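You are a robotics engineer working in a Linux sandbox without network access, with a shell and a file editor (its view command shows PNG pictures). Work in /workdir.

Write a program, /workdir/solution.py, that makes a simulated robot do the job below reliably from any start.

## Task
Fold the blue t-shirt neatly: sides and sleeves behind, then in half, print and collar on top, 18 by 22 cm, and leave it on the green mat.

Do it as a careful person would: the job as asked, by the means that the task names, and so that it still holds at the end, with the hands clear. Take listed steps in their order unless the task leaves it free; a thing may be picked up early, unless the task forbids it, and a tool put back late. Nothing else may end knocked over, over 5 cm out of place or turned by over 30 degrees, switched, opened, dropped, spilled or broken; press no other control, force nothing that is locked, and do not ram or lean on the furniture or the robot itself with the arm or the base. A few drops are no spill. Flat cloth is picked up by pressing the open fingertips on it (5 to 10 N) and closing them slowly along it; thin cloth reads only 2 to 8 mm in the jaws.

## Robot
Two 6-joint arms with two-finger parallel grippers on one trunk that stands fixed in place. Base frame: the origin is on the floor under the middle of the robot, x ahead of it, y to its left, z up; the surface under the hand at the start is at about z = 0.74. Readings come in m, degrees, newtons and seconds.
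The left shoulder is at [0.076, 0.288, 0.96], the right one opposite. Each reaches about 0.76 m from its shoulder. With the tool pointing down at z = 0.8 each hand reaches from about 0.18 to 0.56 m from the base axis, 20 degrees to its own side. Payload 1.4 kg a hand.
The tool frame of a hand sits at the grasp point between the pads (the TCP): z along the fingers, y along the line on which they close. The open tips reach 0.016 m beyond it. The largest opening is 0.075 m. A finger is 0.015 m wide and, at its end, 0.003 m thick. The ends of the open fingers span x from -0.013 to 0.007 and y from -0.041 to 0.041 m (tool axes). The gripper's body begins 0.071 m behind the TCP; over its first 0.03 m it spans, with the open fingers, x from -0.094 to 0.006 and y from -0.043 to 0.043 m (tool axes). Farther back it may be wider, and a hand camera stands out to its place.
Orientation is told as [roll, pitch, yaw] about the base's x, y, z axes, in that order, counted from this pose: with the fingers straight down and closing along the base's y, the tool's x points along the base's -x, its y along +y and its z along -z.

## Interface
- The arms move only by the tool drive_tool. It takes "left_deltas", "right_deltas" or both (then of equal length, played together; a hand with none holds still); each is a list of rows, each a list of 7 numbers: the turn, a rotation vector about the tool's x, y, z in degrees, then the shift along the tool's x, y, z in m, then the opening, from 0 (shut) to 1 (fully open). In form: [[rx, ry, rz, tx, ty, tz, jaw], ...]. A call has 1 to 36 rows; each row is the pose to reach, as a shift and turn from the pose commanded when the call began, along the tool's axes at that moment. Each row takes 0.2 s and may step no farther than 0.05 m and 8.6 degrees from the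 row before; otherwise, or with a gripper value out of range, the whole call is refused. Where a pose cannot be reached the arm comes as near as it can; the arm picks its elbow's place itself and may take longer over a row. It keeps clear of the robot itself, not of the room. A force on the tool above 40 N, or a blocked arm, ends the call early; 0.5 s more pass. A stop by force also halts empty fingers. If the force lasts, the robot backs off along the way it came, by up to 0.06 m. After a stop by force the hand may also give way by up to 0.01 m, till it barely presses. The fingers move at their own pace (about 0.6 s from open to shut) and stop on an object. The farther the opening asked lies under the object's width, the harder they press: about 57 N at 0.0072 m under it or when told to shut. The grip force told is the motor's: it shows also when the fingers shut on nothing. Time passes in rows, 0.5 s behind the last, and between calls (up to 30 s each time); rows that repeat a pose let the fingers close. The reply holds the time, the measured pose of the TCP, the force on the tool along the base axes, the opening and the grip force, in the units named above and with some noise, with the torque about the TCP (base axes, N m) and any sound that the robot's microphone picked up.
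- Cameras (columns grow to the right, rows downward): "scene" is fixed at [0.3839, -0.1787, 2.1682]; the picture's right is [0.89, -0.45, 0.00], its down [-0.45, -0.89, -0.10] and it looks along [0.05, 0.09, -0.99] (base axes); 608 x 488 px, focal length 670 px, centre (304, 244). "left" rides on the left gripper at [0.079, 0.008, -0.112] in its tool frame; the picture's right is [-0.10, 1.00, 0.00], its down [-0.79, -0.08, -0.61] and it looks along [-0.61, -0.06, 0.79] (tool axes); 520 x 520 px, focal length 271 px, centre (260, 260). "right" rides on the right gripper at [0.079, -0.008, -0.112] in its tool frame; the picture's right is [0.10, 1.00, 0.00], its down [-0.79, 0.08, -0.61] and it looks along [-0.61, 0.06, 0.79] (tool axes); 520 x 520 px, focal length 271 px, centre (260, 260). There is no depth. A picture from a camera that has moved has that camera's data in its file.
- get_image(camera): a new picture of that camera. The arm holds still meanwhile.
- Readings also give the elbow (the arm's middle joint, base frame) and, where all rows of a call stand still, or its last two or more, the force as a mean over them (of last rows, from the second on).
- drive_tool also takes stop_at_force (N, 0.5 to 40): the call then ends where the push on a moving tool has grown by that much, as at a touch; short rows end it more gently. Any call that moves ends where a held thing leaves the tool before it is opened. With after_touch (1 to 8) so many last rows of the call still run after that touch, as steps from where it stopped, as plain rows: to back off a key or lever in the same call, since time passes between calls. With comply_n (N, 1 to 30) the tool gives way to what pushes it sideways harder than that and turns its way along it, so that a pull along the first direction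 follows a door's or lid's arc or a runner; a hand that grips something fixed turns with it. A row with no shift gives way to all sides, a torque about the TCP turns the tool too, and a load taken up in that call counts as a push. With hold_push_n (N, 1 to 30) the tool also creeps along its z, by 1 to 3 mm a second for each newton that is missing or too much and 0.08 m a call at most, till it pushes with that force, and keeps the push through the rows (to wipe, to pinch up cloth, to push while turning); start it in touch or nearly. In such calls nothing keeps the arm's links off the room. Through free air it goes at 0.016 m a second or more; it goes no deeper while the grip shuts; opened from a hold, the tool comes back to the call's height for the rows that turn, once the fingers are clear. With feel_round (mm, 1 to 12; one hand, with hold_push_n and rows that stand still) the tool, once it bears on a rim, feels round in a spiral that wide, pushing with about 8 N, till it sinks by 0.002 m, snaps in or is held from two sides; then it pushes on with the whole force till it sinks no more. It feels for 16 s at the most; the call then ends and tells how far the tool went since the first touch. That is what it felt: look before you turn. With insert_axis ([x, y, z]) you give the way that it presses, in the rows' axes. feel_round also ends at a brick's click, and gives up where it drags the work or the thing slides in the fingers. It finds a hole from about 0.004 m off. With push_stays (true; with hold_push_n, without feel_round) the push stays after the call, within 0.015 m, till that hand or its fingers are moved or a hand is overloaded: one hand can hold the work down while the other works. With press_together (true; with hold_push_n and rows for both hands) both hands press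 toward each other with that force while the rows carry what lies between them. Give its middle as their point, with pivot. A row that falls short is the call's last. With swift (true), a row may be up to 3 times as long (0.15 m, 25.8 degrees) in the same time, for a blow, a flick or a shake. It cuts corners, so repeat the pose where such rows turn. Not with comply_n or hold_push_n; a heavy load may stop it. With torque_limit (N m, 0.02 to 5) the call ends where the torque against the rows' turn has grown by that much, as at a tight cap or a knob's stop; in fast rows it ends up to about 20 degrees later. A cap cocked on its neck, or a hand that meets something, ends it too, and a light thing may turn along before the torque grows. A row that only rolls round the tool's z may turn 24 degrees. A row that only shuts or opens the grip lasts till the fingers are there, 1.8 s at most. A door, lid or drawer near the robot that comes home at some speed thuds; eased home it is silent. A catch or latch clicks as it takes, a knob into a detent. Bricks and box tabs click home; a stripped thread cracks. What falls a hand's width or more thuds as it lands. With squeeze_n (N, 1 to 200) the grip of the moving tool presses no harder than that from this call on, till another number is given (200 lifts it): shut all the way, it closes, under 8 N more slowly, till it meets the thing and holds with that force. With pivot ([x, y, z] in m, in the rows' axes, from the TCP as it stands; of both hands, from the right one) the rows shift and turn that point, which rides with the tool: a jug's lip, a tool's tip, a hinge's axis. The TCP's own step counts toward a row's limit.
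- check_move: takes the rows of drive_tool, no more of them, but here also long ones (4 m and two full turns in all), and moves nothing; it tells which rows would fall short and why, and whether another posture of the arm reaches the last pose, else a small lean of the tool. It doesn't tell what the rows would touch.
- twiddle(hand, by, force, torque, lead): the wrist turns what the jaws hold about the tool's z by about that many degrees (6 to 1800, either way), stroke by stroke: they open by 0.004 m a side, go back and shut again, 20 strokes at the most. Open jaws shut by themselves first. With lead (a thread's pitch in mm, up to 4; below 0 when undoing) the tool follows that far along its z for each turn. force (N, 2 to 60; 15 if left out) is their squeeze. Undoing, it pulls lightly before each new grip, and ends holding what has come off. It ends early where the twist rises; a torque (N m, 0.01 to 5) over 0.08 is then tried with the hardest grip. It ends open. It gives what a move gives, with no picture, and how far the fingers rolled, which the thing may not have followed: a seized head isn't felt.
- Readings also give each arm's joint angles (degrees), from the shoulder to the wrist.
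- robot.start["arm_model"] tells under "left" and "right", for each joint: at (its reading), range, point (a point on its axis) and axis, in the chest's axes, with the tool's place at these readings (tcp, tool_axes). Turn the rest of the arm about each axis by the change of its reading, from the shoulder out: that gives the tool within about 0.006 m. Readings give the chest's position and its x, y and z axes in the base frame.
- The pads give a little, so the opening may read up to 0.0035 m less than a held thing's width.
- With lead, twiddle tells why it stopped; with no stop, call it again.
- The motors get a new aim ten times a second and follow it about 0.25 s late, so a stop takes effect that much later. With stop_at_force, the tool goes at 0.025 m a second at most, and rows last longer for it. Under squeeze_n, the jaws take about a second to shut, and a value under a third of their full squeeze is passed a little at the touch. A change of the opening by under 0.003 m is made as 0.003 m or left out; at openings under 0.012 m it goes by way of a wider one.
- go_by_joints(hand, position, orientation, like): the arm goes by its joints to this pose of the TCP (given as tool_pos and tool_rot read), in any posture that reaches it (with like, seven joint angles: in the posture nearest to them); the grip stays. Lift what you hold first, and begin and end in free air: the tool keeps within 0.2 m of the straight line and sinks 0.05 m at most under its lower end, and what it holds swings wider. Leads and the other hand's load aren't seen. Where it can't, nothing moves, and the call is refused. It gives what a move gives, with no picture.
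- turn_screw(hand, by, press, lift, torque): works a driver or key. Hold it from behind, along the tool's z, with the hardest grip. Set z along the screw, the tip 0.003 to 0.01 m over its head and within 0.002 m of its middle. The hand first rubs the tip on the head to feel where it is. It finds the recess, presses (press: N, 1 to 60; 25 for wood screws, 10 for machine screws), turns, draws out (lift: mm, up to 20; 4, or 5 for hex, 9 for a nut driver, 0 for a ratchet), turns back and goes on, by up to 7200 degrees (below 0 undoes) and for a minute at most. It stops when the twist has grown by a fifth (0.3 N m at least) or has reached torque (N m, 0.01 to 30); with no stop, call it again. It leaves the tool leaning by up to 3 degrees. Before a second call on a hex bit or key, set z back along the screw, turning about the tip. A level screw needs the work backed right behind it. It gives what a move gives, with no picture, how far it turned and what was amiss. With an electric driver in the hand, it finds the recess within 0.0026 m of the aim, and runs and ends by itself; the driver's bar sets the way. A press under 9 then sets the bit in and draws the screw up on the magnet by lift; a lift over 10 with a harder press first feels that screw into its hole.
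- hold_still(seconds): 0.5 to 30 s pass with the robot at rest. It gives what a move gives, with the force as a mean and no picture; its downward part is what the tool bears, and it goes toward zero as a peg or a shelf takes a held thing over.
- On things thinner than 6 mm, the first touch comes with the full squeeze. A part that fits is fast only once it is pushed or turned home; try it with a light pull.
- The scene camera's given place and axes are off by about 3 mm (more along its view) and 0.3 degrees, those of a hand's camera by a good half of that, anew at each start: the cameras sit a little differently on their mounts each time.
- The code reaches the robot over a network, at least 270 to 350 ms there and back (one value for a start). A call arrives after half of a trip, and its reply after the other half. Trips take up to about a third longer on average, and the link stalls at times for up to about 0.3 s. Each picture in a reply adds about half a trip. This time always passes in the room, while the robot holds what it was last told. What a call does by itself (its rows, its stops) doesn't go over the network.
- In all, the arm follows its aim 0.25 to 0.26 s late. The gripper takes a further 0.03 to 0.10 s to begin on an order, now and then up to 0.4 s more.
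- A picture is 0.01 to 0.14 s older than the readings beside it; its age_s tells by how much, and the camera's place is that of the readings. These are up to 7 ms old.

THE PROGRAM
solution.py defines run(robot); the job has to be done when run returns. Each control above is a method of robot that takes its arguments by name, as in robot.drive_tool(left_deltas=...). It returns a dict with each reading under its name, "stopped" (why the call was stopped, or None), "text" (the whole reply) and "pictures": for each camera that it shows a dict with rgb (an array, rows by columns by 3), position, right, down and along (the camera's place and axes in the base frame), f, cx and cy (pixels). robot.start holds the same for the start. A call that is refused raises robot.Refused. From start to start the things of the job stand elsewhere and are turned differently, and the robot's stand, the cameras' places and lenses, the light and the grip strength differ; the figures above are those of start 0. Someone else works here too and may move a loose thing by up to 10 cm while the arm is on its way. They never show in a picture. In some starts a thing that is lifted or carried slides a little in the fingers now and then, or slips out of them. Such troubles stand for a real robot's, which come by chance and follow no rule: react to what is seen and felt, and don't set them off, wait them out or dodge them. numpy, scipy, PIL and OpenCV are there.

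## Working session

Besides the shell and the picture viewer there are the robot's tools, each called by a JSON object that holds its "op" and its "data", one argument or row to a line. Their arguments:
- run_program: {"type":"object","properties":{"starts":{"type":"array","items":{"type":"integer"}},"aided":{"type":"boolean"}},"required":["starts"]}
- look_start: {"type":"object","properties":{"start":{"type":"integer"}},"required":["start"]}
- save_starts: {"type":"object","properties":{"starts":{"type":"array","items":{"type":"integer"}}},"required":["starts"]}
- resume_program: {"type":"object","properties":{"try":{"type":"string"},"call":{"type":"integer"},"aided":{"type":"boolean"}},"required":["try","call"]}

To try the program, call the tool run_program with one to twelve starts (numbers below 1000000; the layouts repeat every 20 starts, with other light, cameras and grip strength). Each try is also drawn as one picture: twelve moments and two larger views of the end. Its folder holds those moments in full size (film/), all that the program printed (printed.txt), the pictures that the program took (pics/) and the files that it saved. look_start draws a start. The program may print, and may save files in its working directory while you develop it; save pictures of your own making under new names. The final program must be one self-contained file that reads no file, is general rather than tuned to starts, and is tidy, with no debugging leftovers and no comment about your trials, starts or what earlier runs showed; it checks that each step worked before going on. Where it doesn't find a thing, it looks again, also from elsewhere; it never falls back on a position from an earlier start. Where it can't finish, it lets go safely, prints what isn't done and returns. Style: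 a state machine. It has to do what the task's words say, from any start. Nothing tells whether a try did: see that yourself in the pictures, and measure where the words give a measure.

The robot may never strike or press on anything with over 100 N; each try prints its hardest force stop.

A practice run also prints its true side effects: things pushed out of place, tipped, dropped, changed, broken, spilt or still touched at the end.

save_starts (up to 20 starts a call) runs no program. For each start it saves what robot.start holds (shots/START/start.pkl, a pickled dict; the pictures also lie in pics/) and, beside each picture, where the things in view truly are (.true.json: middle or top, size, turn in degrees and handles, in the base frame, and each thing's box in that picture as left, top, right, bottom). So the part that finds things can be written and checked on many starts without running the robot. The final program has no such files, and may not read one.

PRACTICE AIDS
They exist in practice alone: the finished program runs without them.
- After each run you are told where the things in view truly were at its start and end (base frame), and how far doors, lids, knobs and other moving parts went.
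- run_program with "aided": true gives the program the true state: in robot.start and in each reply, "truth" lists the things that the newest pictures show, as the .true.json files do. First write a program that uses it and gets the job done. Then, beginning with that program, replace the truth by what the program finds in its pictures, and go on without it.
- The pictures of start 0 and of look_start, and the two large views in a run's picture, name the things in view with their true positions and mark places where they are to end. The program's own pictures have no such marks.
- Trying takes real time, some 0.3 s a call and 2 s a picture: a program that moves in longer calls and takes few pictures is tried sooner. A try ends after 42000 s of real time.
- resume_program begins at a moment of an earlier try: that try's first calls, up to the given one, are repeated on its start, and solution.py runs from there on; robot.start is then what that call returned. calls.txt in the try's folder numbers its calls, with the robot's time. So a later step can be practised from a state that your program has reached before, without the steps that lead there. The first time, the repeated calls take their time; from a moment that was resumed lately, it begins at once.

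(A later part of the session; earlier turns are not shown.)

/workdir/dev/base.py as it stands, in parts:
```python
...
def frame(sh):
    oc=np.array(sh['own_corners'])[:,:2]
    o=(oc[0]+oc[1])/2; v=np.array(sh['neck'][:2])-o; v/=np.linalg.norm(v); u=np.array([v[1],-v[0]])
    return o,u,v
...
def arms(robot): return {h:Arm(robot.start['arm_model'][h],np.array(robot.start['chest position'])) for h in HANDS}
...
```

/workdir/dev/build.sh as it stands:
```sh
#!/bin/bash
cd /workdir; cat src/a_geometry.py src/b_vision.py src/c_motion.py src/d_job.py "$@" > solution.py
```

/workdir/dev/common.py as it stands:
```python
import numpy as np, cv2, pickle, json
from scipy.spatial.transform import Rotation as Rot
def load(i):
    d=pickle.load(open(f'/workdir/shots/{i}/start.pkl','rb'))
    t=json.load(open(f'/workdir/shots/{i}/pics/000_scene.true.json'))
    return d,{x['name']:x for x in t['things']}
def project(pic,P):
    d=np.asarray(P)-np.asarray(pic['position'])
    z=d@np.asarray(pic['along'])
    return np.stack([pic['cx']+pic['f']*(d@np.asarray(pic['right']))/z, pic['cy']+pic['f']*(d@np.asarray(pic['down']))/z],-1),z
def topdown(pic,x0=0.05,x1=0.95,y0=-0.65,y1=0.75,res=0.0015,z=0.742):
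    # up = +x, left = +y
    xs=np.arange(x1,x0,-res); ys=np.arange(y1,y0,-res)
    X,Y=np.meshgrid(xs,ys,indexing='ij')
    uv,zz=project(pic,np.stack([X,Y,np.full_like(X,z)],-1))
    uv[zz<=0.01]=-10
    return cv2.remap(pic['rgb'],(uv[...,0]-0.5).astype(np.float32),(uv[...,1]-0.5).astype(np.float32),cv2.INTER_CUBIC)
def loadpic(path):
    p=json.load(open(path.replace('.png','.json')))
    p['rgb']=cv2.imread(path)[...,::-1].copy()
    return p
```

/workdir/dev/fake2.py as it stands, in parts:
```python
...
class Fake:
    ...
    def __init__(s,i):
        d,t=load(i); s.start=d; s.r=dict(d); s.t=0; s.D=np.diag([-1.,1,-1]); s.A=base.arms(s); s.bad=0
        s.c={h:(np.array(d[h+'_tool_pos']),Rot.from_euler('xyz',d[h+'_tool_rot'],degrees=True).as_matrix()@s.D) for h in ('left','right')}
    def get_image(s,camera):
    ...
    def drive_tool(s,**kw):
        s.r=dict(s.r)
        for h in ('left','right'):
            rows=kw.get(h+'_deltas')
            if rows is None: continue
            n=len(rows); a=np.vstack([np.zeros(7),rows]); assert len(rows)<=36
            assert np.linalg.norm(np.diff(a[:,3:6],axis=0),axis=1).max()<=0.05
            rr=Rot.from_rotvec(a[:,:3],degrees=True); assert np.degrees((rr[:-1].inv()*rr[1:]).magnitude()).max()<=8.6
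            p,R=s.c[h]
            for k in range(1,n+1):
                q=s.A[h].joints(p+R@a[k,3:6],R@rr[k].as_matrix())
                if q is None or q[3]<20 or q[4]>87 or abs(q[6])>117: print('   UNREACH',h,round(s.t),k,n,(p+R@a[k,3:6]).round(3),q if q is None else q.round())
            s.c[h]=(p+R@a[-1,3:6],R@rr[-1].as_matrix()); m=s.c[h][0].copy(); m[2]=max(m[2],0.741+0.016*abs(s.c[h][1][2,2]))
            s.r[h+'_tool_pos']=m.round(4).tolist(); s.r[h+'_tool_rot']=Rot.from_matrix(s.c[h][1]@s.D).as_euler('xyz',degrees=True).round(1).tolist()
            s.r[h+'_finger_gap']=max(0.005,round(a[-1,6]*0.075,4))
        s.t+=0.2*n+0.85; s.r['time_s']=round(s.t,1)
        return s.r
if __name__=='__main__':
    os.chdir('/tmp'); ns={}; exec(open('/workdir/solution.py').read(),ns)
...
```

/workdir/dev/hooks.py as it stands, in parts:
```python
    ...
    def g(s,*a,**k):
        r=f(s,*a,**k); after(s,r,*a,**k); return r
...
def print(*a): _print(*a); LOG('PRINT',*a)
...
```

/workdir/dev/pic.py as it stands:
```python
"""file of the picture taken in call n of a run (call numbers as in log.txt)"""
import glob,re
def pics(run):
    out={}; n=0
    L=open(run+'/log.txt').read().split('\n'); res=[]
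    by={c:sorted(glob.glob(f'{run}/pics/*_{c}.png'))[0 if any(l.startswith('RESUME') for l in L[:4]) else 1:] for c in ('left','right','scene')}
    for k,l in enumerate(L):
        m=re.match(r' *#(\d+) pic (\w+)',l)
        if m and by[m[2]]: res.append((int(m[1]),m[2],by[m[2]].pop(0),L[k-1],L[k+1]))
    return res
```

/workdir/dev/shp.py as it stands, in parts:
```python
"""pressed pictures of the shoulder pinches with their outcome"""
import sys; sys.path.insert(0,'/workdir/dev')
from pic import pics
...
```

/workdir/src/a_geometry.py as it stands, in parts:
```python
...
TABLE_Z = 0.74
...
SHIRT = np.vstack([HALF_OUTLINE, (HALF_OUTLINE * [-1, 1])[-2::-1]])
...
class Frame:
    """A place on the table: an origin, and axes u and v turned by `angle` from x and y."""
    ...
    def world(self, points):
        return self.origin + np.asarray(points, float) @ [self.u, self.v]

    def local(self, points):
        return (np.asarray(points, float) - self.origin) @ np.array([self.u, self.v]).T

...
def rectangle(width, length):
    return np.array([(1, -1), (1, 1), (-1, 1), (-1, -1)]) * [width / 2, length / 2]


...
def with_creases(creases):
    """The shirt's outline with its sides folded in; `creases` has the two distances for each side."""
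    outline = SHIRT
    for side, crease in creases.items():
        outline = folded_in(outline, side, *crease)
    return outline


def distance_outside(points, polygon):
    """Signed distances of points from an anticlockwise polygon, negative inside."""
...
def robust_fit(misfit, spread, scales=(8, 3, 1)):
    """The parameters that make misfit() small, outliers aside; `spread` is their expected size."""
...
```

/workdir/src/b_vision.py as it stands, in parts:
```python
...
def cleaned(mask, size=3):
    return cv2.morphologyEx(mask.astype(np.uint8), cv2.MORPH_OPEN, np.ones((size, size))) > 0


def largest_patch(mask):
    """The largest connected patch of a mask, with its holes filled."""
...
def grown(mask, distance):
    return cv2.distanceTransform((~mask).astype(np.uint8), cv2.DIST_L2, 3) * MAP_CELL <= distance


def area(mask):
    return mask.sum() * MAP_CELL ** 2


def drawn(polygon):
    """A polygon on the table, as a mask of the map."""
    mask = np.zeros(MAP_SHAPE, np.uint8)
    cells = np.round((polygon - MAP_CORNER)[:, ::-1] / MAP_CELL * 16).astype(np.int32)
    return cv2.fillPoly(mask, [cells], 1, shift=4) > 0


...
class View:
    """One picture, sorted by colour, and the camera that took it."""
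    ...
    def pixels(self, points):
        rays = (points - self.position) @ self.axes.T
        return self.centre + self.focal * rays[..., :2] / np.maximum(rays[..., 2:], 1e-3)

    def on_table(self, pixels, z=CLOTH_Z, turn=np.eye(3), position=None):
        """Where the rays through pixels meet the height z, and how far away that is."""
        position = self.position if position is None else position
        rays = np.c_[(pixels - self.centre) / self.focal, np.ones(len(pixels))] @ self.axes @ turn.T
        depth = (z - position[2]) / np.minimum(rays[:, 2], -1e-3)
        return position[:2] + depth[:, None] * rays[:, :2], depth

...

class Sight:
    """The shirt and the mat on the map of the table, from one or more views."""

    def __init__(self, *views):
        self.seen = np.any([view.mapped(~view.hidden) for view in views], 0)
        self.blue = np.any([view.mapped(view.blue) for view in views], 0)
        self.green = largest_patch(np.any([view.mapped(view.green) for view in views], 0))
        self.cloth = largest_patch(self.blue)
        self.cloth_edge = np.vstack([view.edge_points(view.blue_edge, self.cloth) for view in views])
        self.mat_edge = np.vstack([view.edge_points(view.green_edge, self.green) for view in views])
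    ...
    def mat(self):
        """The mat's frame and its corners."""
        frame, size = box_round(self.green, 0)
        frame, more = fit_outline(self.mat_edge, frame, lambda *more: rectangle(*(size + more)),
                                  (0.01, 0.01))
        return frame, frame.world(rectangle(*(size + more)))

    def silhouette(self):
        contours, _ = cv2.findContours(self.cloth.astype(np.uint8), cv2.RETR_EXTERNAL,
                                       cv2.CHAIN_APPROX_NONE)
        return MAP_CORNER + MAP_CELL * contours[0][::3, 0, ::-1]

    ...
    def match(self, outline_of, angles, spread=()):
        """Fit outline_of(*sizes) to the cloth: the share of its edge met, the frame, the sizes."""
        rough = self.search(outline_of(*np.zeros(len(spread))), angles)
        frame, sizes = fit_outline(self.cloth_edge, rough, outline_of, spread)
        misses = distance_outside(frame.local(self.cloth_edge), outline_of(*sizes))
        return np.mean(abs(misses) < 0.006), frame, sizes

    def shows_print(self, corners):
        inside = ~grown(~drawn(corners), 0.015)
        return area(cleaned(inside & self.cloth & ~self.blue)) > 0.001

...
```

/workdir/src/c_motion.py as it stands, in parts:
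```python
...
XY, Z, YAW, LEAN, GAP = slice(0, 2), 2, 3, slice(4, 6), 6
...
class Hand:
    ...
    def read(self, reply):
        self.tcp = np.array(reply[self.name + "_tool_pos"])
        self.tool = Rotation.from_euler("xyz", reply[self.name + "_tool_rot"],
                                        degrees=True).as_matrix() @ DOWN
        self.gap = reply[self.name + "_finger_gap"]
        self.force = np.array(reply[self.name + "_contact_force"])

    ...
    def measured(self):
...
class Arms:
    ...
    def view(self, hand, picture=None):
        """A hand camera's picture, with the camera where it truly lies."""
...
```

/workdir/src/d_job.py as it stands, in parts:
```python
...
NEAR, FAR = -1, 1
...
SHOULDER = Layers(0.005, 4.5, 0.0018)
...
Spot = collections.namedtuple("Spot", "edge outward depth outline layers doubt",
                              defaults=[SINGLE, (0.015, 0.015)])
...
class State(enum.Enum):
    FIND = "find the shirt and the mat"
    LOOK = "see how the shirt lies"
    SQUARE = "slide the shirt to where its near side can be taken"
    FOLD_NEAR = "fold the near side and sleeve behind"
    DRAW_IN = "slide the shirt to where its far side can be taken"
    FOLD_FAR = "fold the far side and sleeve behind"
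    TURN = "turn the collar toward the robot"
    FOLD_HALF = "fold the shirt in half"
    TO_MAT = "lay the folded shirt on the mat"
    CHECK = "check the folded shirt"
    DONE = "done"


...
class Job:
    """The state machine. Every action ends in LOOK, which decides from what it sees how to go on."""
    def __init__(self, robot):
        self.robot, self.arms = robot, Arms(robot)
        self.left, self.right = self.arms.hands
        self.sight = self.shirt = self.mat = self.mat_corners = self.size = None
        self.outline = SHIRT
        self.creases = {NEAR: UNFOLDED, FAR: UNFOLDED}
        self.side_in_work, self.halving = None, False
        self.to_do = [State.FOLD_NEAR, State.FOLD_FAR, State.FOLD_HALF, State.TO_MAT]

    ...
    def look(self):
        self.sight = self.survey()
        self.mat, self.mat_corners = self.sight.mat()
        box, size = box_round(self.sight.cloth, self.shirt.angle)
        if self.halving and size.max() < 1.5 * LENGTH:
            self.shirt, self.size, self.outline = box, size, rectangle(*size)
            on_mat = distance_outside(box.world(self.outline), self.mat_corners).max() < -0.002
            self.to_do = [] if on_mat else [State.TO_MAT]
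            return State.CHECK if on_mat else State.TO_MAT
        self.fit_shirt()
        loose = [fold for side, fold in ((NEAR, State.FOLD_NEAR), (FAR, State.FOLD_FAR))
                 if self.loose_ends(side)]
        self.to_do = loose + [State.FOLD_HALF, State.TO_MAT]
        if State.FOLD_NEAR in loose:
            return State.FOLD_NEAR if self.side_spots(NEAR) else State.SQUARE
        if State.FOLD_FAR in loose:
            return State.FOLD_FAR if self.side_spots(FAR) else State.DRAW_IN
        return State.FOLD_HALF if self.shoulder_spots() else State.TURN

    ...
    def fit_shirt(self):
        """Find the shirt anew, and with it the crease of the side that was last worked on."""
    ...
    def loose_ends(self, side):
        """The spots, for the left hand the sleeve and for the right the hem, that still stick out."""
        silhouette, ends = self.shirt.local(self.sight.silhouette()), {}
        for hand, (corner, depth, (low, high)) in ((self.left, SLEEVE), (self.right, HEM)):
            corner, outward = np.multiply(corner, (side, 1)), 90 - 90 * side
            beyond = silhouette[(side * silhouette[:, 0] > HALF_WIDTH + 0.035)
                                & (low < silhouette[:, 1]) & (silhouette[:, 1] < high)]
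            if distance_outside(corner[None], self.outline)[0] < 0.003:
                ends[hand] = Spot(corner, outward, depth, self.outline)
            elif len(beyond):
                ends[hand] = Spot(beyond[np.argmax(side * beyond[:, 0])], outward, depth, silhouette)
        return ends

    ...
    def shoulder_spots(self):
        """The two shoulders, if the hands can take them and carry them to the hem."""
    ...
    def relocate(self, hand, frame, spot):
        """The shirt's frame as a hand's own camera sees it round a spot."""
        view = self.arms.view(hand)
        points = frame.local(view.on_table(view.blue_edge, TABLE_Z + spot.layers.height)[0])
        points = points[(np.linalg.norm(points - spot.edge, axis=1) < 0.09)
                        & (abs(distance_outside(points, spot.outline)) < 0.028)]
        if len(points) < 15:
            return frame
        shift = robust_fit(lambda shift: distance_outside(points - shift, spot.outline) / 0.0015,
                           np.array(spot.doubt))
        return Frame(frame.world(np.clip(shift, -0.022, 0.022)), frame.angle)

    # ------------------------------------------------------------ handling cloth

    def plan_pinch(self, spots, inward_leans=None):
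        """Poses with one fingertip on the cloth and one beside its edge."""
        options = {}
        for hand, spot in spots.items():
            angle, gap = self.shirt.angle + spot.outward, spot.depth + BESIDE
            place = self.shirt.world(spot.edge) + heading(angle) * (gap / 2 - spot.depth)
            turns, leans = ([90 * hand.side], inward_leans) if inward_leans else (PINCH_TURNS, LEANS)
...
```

View /tmp/h.png

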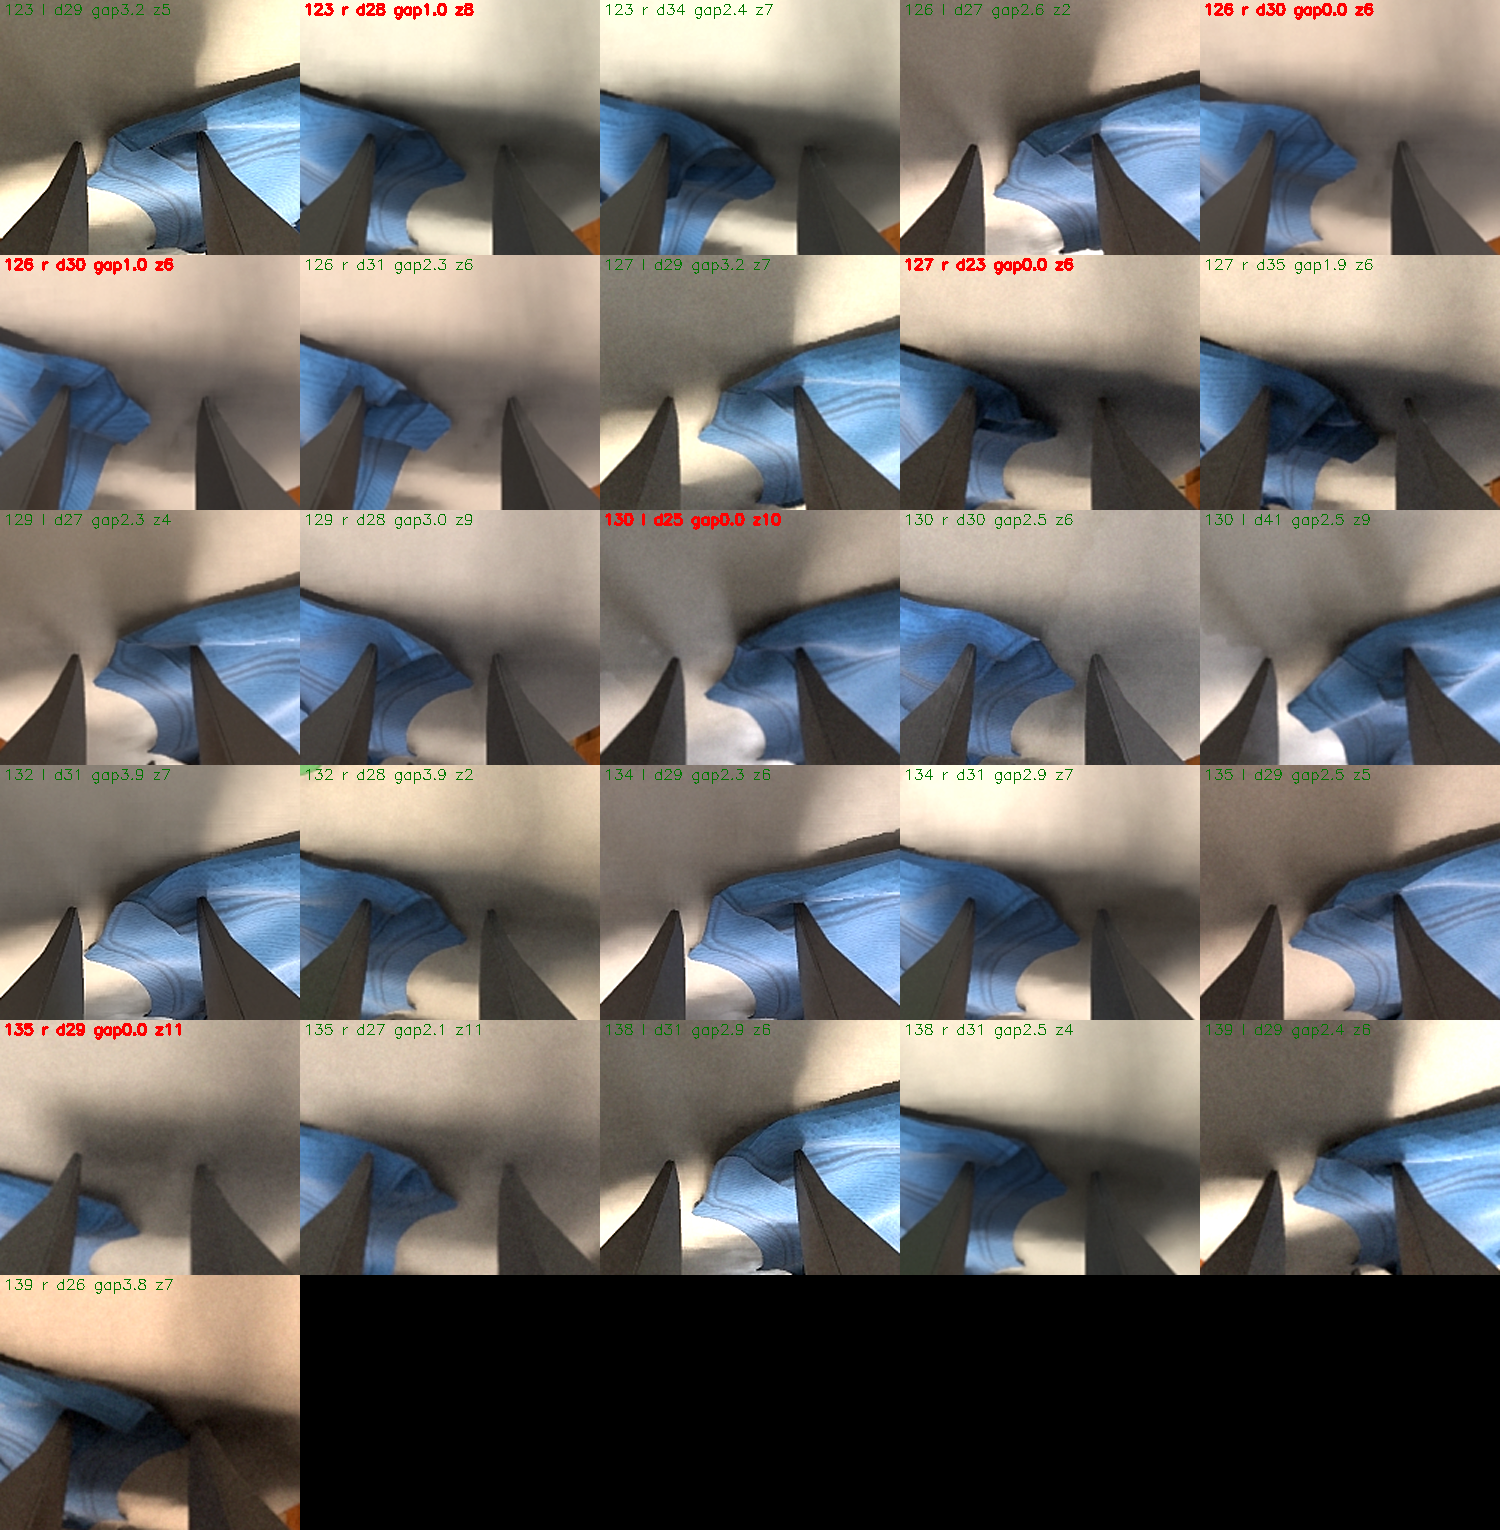

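```bash
cd /workdir && cat > dev/reloc.py <<'EOF'
"""replay the relocations of a state from a try's log and pictures"""
import sys,re,os; sys.path.insert(0,'/workdir/dev')
from pic import pics
from common import loadpic,load
import numpy as np,cv2
src=''.join(open(f'/workdir/src/{f}.py').read() for f in ('a_geometry','b_vision','c_motion','d_job')); exec(src)
class R: start=load(0)[0]
def cases(run,state):
    P={c:f for c,cam,f,_,_ in pics(run)}; job=Job(R); H={h.name[0]:h for h in job.arms.hands}; k=0; st=''; n={}
    L=open(run+'/log.txt').read().split('\n'); cals=[eval(l.split()[2]) for l in L if l.startswith('cal')]
    for h,c in zip(job.arms.hands,cals): h.wrist_error=np.radians(c)
    for l in L:
        w=l.split()
        if not w: continue
        for m in re.finditer(r'([lr]):(\[[^]]*\])(\[[^]]*\]) F(\[[^]]*\]) g([\d.]+)',l):
            h=H[m[1]]; h.read({h.name+'_tool_pos':eval(m[2]),h.name+'_tool_rot':eval(m[3]),h.name+'_finger_gap':float(m[5]),h.name+'_contact_force':eval(m[4])})
        m=re.match(r' *#(\d+) pic (\w+)',l)
        if m: last=P.get(int(m[1])); 
        if w[0]=='LOOK':
            st=w[-1]; n={'left':0,'right':0}
            if st==state:
                job.sight=Sight(View(loadpic(last))); job.mat,job.mat_corners=job.sight.mat(); job.shirt=Frame(eval(w[1]),float(w[2])); job.creases={NEAR:eval(w[4]),FAR:eval(w[6])}
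                job.outline=with_creases(job.creases) if w[12]=='None' else rectangle(*eval(w[12]))
        if w[0]=='seen' and st==state:
            h=H[w[1][0]]; n[w[1]]+=1; yield job,h,loadpic(last),np.array(eval(w[2])),n[w[1]]
def draw(job,h,view,spot,shifts,name,px=300,half=0.1):
    c=spot.edge; g=np.dstack(np.meshgrid(c[0]-np.linspace(-half,half,px),c[1]+np.linspace(-half,half,px))); w=job.shirt.world(g)
    uv=view.pixels(np.dstack([w,np.full((px,px),TABLE_Z+spot.layers.height)])).astype(np.float32)-0.5
    im=cv2.remap(view.rgb,uv,None,cv2.INTER_LINEAR); im=np.clip(im*(130/np.median(view.rgb))**0.6,0,255).astype(np.uint8)
    f=lambda p:np.round(np.c_[c[0]-p[:,0]+half,p[:,1]-c[1]+half]/(2*half)*px).astype(np.int32)
    for s,col in zip(shifts,((255,255,0),(255,0,0),(0,255,0))): cv2.polylines(im,[f(spot.outline+s)],True,col,1)
    for p in f(job.shirt.local(view.on_table(view.blue_edge,TABLE_Z+spot.layers.height)[0])): cv2.circle(im,tuple(map(int,np.clip(p,-9,999))),1,(255,0,255),-1)
    cv2.circle(im,tuple(map(int,f(job.shirt.local(h.measured[XY])[None])[0])),3,(255,255,255),-1)
    cv2.putText(im,name,(3,14),0,0.5,(255,255,255)); return im
if __name__=='__main__':
    T=[]
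    for run in sys.argv[2:]:
        for job,h,pic,seen,n in cases(run,'FOLD_HALF'):
            if n!=1: continue
            spot=job.shoulder_spots()[h]; view=job.arms.view(h,pic); view.rgb=pic['rgb']; old=job.arms.view; job.arms.view=lambda h:view
            new=job.shirt.local(job.relocate(h,job.shirt,spot).origin); job.arms.view=old
            T.append(draw(job,h,view,spot,[0,seen,new],f'{run[-3:]} {h.name[0]} {np.round(seen*1000)} {np.round(new*1000)}'))
    while len(T)%5: T.append(T[0]*0)
    cv2.imwrite(sys.argv[1],np.vstack([np.hstack(T[k:k+5]) for k in range(0,len(T),5)])[...,::-1])
EOF
python dev/reloc.py /tmp/h.png runs/016_start*
```

```text
(no output)
```

View /tmp/h.png

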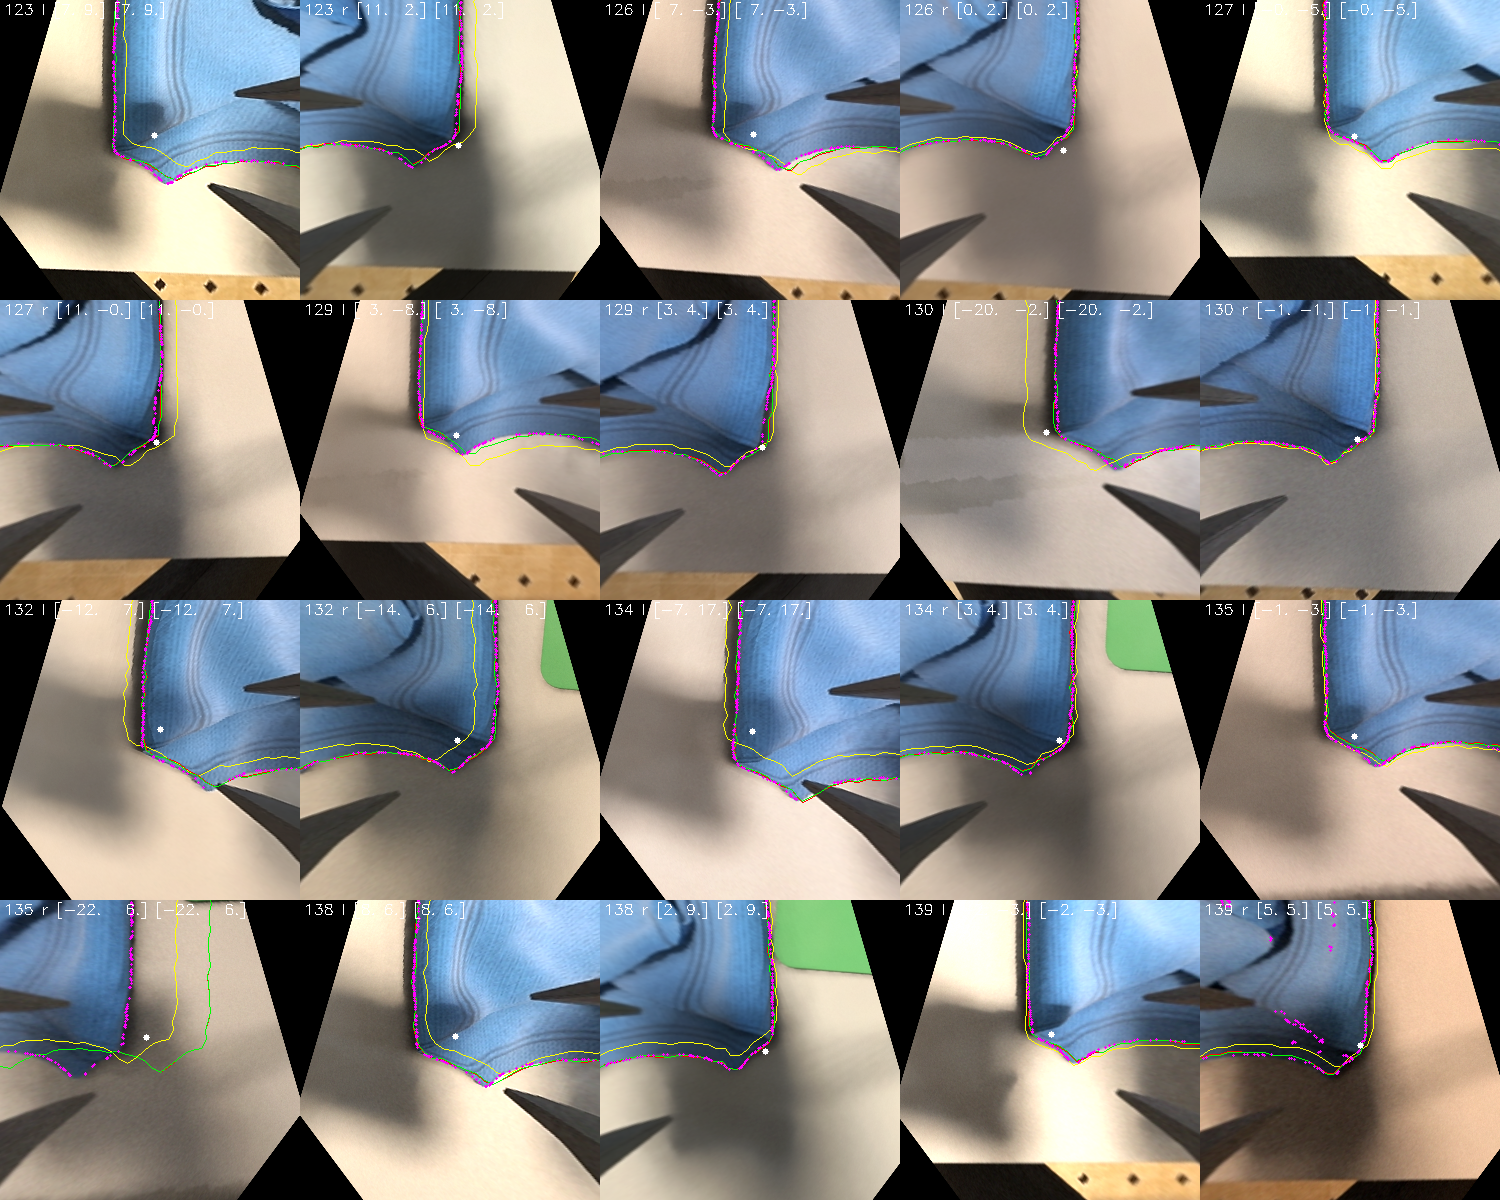

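```bash
cd /workdir && cat > /tmp/reg2.py <<'EOF'
import glob,re,numpy as np
R=[]
for r in sorted(glob.glob('runs/016_start*')+glob.glob('runs/009_start*')):
    st=''; cal=[]; seen={}
    for l in open(r+'/log.txt'):
        w=l.split()
        if l.startswith('cal'): cal.append(np.radians(eval(w[2])))
        if l.startswith('LOOK'): st=w[-1]; ang=np.radians(float(w[2])); seen={'left':[],'right':[]}; done=set()
        if w[0]=='seen': seen[w[1]].append(np.array(eval(w[2])))
        if w[0]=='TOOK' and w[1] not in done and st!='TO_MAT':
            done.add(w[1]); k=int(w[1]=='right'); p=np.array(eval(w[13])); s=seen[w[1]][0]
            if r.endswith('135') and k and st=='FOLD_HALF': s=np.array([0.031,0.008])
            if '009' in r and st=='FOLD_HALF': continue
            s=np.array([[np.cos(ang),-np.sin(ang)],[np.sin(ang),np.cos(ang)]])@s
            o=p[:2]-[0.06,0.3*(1-2*k)]; rr=np.linalg.norm(o); o/=rr; t=np.array([-o[1],o[0]])
            R.append((r[-3:],k,st,s@o,s@t,*cal[k],rr))
for st in ('FOLD_NEAR','FOLD_FAR','FOLD_HALF'):
    X=np.array([x[3:] for x in R if x[2]==st]); A=np.c_[X[:,2:5],np.ones(len(X))]
    for j,n in enumerate(('radial','tangent')):
        c=np.linalg.lstsq(A,X[:,j],rcond=None)[0]; print(st,n,len(X),'sd',round(X[:,j].std()*1000,1),'coef',np.round(c,3),'res',round((X[:,j]-A@c).std()*1000,1))
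for x in R:
    if x[2]=='FOLD_HALF': print(x[0],x[1],np.round(np.array(x[3:5])*1000),np.round(np.degrees(x[5:8]),1))
EOF
python /tmp/reg2.py
```

```text
FOLD_NEAR radial 40 sd 6.1 coef [ 0.013  0.027  0.027 -0.001] res 6.0
FOLD_NEAR tangent 40 sd 7.6 coef [0.135 0.046 0.005 0.003] res 5.5
FOLD_FAR radial 40 sd 6.3 coef [ 0.092 -0.002  0.009  0.002] res 5.1
FOLD_FAR tangent 40 sd 4.5 coef [ 0.079 -0.001  0.008  0.002] res 3.1
FOLD_HALF radial 20 sd 8.4 coef [ 0.166  0.044 -0.049  0.002] res 5.7
FOLD_HALF tangent 20 sd 8.8 coef [ 0.008  0.123 -0.015  0.002] res 8.4
123 0 [-11.  -3.] [-0.2 -1.8  1.4]
123 1 [7. 9.] [0.3 0.  2.8]
126 0 [-3.  7.] [-4.2 -1.1 -0.4]
126 1 [-1.  1.] [-0.2  0.7 -0.5]
127 0 [4. 4.] [-0.9  0.3 -0.3]
127 1 [9. 7.] [1.3 1.9 0.4]
129 0 [3. 8.] [-2.5 -1.9  0.3]
129 1 [-0.  5.] [ 0.9 -1.1 -3.6]
130 0 [ 15. -13.] [ 3.4 -0.6 -2.3]
130 1 [-0. -1.] [-0.9  1.5  1.7]
132 0 [  5. -13.] [ 1.7 -1.4 -0.1]
132 1 [-13.  -7.] [-3.9  1.3 -0.9]
134 0 [ -7. -17.] [ 1.  -1.9  3.6]
134 1 [-1.  5.] [0.9 0.5 1.3]
135 0 [3. 1.] [-0.4 -0.8 -0.1]
135 1 [23. 22.] [ 4.8 -0.   0.8]
138 0 [-10.   1.] [-1.2 -0.1  1.2]
138 1 [-5.  8.] [-1.9  1.1 -1.9]
139 0 [3. 1.] [-1.2  0.2 -1.7]
139 1 [1. 7.] [-0.7  0.5 -1.8]
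```

```bash
cd /workdir && python - <<'EOF'
def sub(f,a,b):
    s=open(f).read(); assert s.count(a)==1,(f,a,s.count(a)); open(f,'w').write(s.replace(a,b))
v,m,j='src/b_vision.py','src/c_motion.py','src/d_job.py'
sub(v,'''class Sight:
''','''def shift_onto(points, outline, doubt):
    """The shift, of about the size `doubt`, that lays an outline onto edge points."""
    steps = np.array(list(itertools.product(np.linspace(-2.7, 2.7, 19), repeat=2)))
    misses = [abs(distance_outside(points[:60] - step * doubt, outline)) for step in steps]
    rough = doubt * steps[np.argmin(np.minimum(misses, 0.006).sum(1) / 0.004 + (steps ** 2).sum(1))]
    return rough + robust_fit(lambda more: distance_outside(points - rough - more, outline) / 0.0015,
                              doubt / 3, (3, 1))


class Sight:
''')
s=open(j).read(); a=s.index("        points = points[(np.linalg.norm(points - spot.edge"); b=s.index("    # ------------------------------------------------------------ handling cloth")
s=s[:a]+'''        points = points[np.linalg.norm(points - spot.edge, axis=1) < 0.09]
        if len(points) < 15:
            return frame
        return Frame(frame.world(shift_onto(points, spot.outline, np.array(spot.doubt))), frame.angle)

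'''+s[b:]
open(j,'w').write(s)
sub(v,'''    def silhouette(self):
        contours, _ = cv2.findContours(self.cloth.astype(np.uint8), cv2.RETR_EXTERNAL,
                                       cv2.CHAIN_APPROX_NONE)
''','''    def silhouette(self, expected):
        """The cloth's outline; where it runs out of the picture, the expected one stands in."""
        whole = largest_patch(self.cloth | (drawn(expected) & grown(~self.seen, 0.006)))
        contours, _ = cv2.findContours(whole.astype(np.uint8), cv2.RETR_EXTERNAL,
                                       cv2.CHAIN_APPROX_NONE)
''')
s=open(j).read()
s=s.replace("self.shirt.local(self.sight.silhouette())","self.silhouette")
open(j,'w').write(s)
sub(j,'''        self.fit_shirt()
''','''        self.fit_shirt()
        self.silhouette = self.shirt.local(self.sight.silhouette(self.shirt.world(self.outline)))
''')
sub(j,"self.outline = SHIRT\n","self.outline = self.silhouette = SHIRT\n")
sub(v,"area(cleaned(inside & self.cloth & ~self.blue))","area(cleaned(inside & ~self.blue & ~self.green))")
sub('dev/reloc.py',"else rectangle(*eval(w[12]))\n","else rectangle(*eval(w[12]))\n                job.silhouette=job.shirt.local(job.sight.silhouette(job.shirt.world(job.outline)))\n")
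sub('dev/reloc.py',"        if w[0]=='seen' and st==state:","        if m and m[2]!='scene' and st==state and rel: yield job,H[m[2][0]],loadpic(last),np.zeros(2),-1\n        if not m: rel=w[0]=='RELEASE' and eval(w[1])[0]>0.5\n        if w[0]=='seen' and st==state:")
sub('dev/reloc.py',"if n!=1: continue\n            spot=job.shoulder_spots()[h];","if n!=int(os.environ.get('N',1)): continue\n            spot=job.shoulder_spots()[h] if n>0 else Spot(np.array([h.side*0.09,0]),0,0,job.silhouette,SHOULDER);")
EOF
grep -n "green = " src/b_vision.py; N=-1 python dev/reloc.py /tmp/h.png runs/016_start*; N=1 python dev/reloc.py /tmp/h1.png runs/016_start135 runs/016_start130 runs/016_start139;  N=2 python dev/reloc.py /tmp/h2.png runs/016_start135 runs/016_start126 runs/016_start127; python -c "
import cv2,numpy as np
cv2.imwrite('/tmp/h3.png',cv2.resize(np.vstack([cv2.imread('/tmp/h1.png'),cv2.imread('/tmp/h2.png')]),None,fx=0.75,fy=0.75,interpolation=cv2.INTER_AREA))"
```

```text
53:        self.green = cleaned((green - (red + blue) / 2 > 0.2) & (green - red > 0.15)
132:        self.green = largest_patch(np.any([view.mapped(view.green) for view in views], 0))
```

View /tmp/h.png

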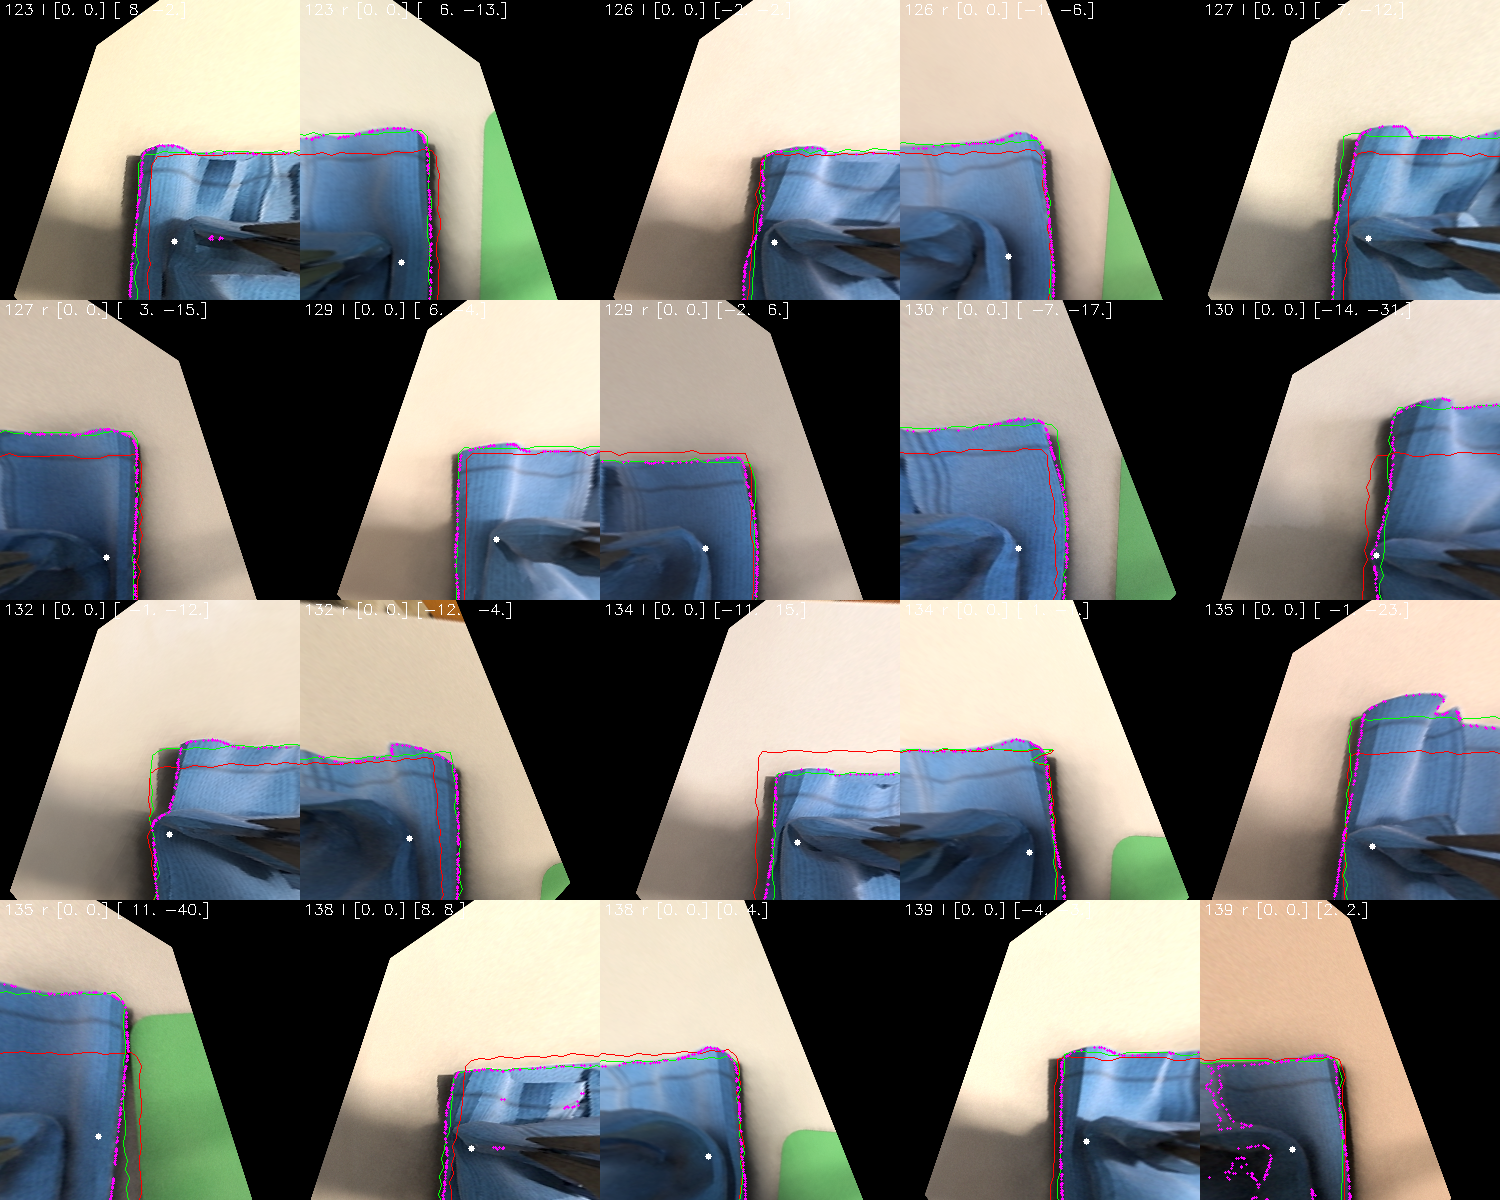

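View /tmp/h3.png

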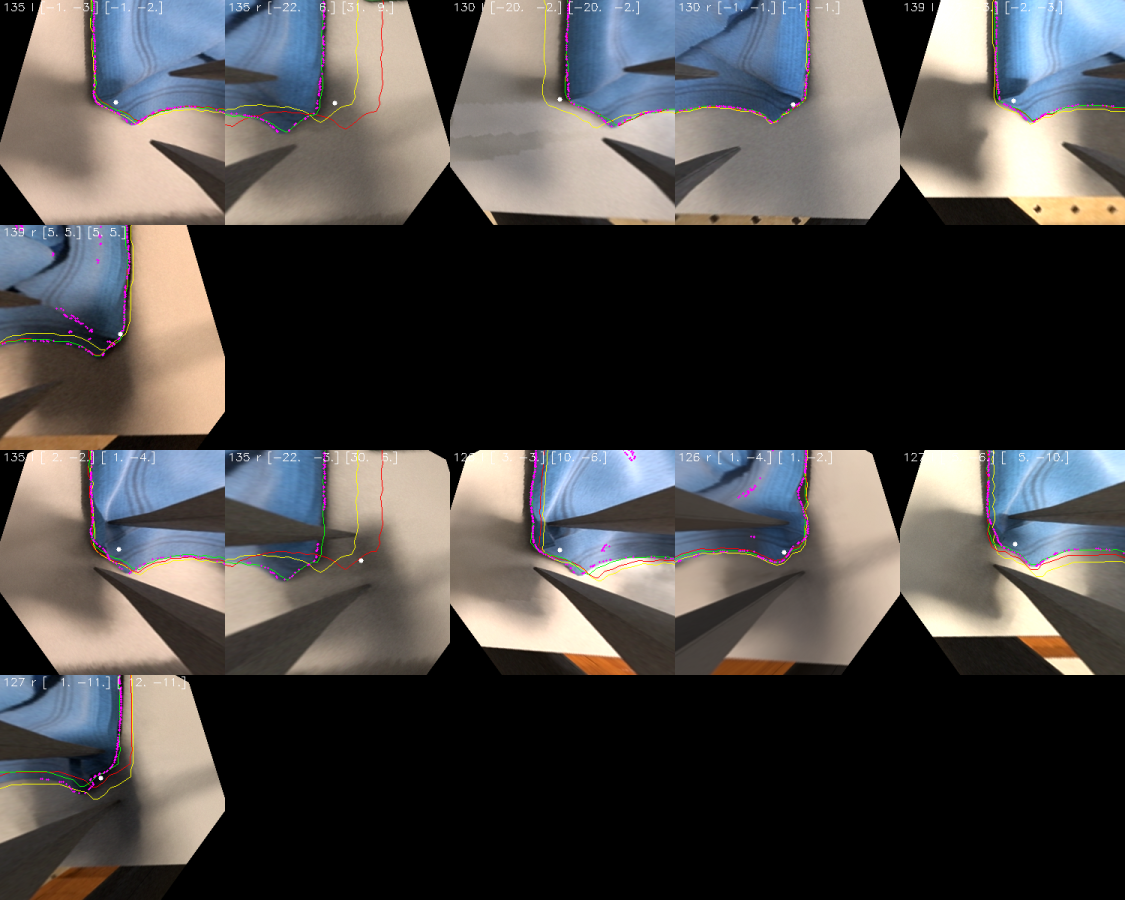

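```bash
cd /workdir && cat > dev/crease.py <<'EOF'
import sys,numpy as np
R=[]
for r in sys.argv[1:]:
    st='';cal=[];pend=None
    for l in open(r+'/log.txt'):
        w=l.split()
        if l.startswith('cal'): cal.append(eval(w[2]))
        if w[0]=='LOOK':
            near,far=np.array(eval(w[4])),np.array(eval(w[6]))
            if pend:
                got=near if st=='FOLD_NEAR' else far
                for h in took:
                    k=int(h=='left'); side=-1 if st=='FOLD_NEAR' else 1; i=list(order).index(h) if h in order else 0
                    n=len(took); m,a=np.array(eval(rel[1+i])),np.array(eval(rel[1+n+i]))
                    R.append((r[-3:],st[5:],h,want[k],got[k]-want[k],took[h][0],side*(m[0]-a[0]),m[2]-0.74,side*seen[h][0][0],cal[1-k][0]))
                pend=None
            st=w[-1]; took={}; order=[]; seen={'left':[],'right':[]}
            want=np.array([HW,HW]) if (HW:=0.087) and st=='FOLD_NEAR' else 2*HW-np.clip(near,HW-0.01,HW+0.012)
        if w[0]=='seen': seen[w[1]].append(eval(w[2]))
        if w[0]=='TOOK':
            took[w[1]]=(float(w[5]),)
            if w[1] in order: order.remove(w[1])
            order.append(w[1])
        if w[0]=='RELEASE' and st in('FOLD_NEAR','FOLD_FAR'): rel=w; pend=True
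for st in('NEAR','FAR'):
    for h in('left','right'):
        X=np.array([x[3:] for x in R if x[1]==st and x[2]==h]); X[:,:-1]*=1000
        print(st,h)
        for n,c in zip(('want','miss','depth','lag','z','seen','d1'),X.T): print('  ',n.ljust(6),np.round(c).astype(int),round(c.mean(),1),round(c.std(),1),'corr',round(np.corrcoef(c+1e-6*np.arange(len(c)),X[:,1])[0,1],2))
EOF
python dev/crease.py runs/016_start*; python dev/stages.py /tmp/s.png TURN 1 300 5 runs/016_start*
```

```text
NEAR left
   want   [87 87 87 87 87 87 87 87 87 87] 87.0 0.0 corr 0.13
   miss   [-4 -5 -1  1 -1 -1  0  6 -2 -7] -1.4 3.4 corr 1.0
   depth  [24 21 18 20 22 23 21 21 24 21] 21.5 1.7 corr -0.2
   lag    [-2 -2  3  0  0 -6  0 -1  2 -4] -1.0 2.5 corr 0.29
   z      [36 34 32 33 32 34 33 36 34 33] 33.7 1.3 corr 0.22
   seen   [ 8 -5 -3 -3  3  6  9  0  4 -2] 1.7 4.7 corr 0.09
   d1     [ 0 -4 -1 -3  3  2  1  0 -1 -1] -0.4 2.0 corr 0.24
NEAR right
   want   [87 87 87 87 87 87 87 87 87 87] 87.0 0.0 corr -0.05
   miss   [-4  5 -5  8  6 -4  7 -1 -3  0] 0.9 4.8 corr 1.0
   depth  [23 26 20 24 23 22 24 27 26 23] 23.7 2.0 corr 0.27
   lag    [-1 -1  1 -2  2  0 -6 -2 -3 -1] -1.3 2.1 corr -0.29
   z      [29 24 27 32 26 29 25 30 27 32] 28.1 2.6 corr -0.19
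   seen   [10  1 -2  0  0  0  5  6  2 -1] 2.1 3.6 corr -0.12
   d1     [ 0  0  1  1 -1 -4  1  5 -2 -1] 0.1 2.2 corr 0.15
FAR left
   want   [91 92 88 86 88 88 87 81 89 94] 88.4 3.4 corr -0.22
   miss   [-1 11  8 -1 11 18 13  4  9 -6] 6.6 7.1 corr 1.0
   depth  [21 17 20 25 22 20 20 19 19 20] 20.4 1.9 corr -0.36
   lag    [ 0  0  1 -2  1  5  0  1  2  2] 1.0 1.7 corr 0.45
   z      [21 22 21 26 24 25 23 24 23 25] 23.4 1.6 corr -0.13
   seen   [-1  0  7  8  8  0  1  5  2  1] 3.1 3.4 corr -0.1
   d1     [ 0 -4 -1 -3  3  2  1  0 -1 -1] -0.4 2.0 corr 0.38
FAR right
   want   [91 82 92 79 81 91 80 88 90 87] 86.1 4.8 corr -0.26
   miss   [ 2  7  3  3 -3 -8  5 10 -1  2] 2.0 4.8 corr 1.0
   depth  [24 24 21 24 23 24 27 27 23 24] 24.0 1.9 corr 0.48
   lag    [-2 -1  0 -2  1  2  2  2  1  1] 0.4 1.5 corr -0.18
   z      [20 17 19 20 22 22 19 15 19 19] 19.2 2.0 corr -0.89
   seen   [ 0  2  4  3 -2 -3 -5 13  1 -1] 1.2 4.7 corr 0.63
   d1     [ 0  0  1  1 -1 -4  1  5 -2 -1] 0.1 2.2 corr 0.87
```

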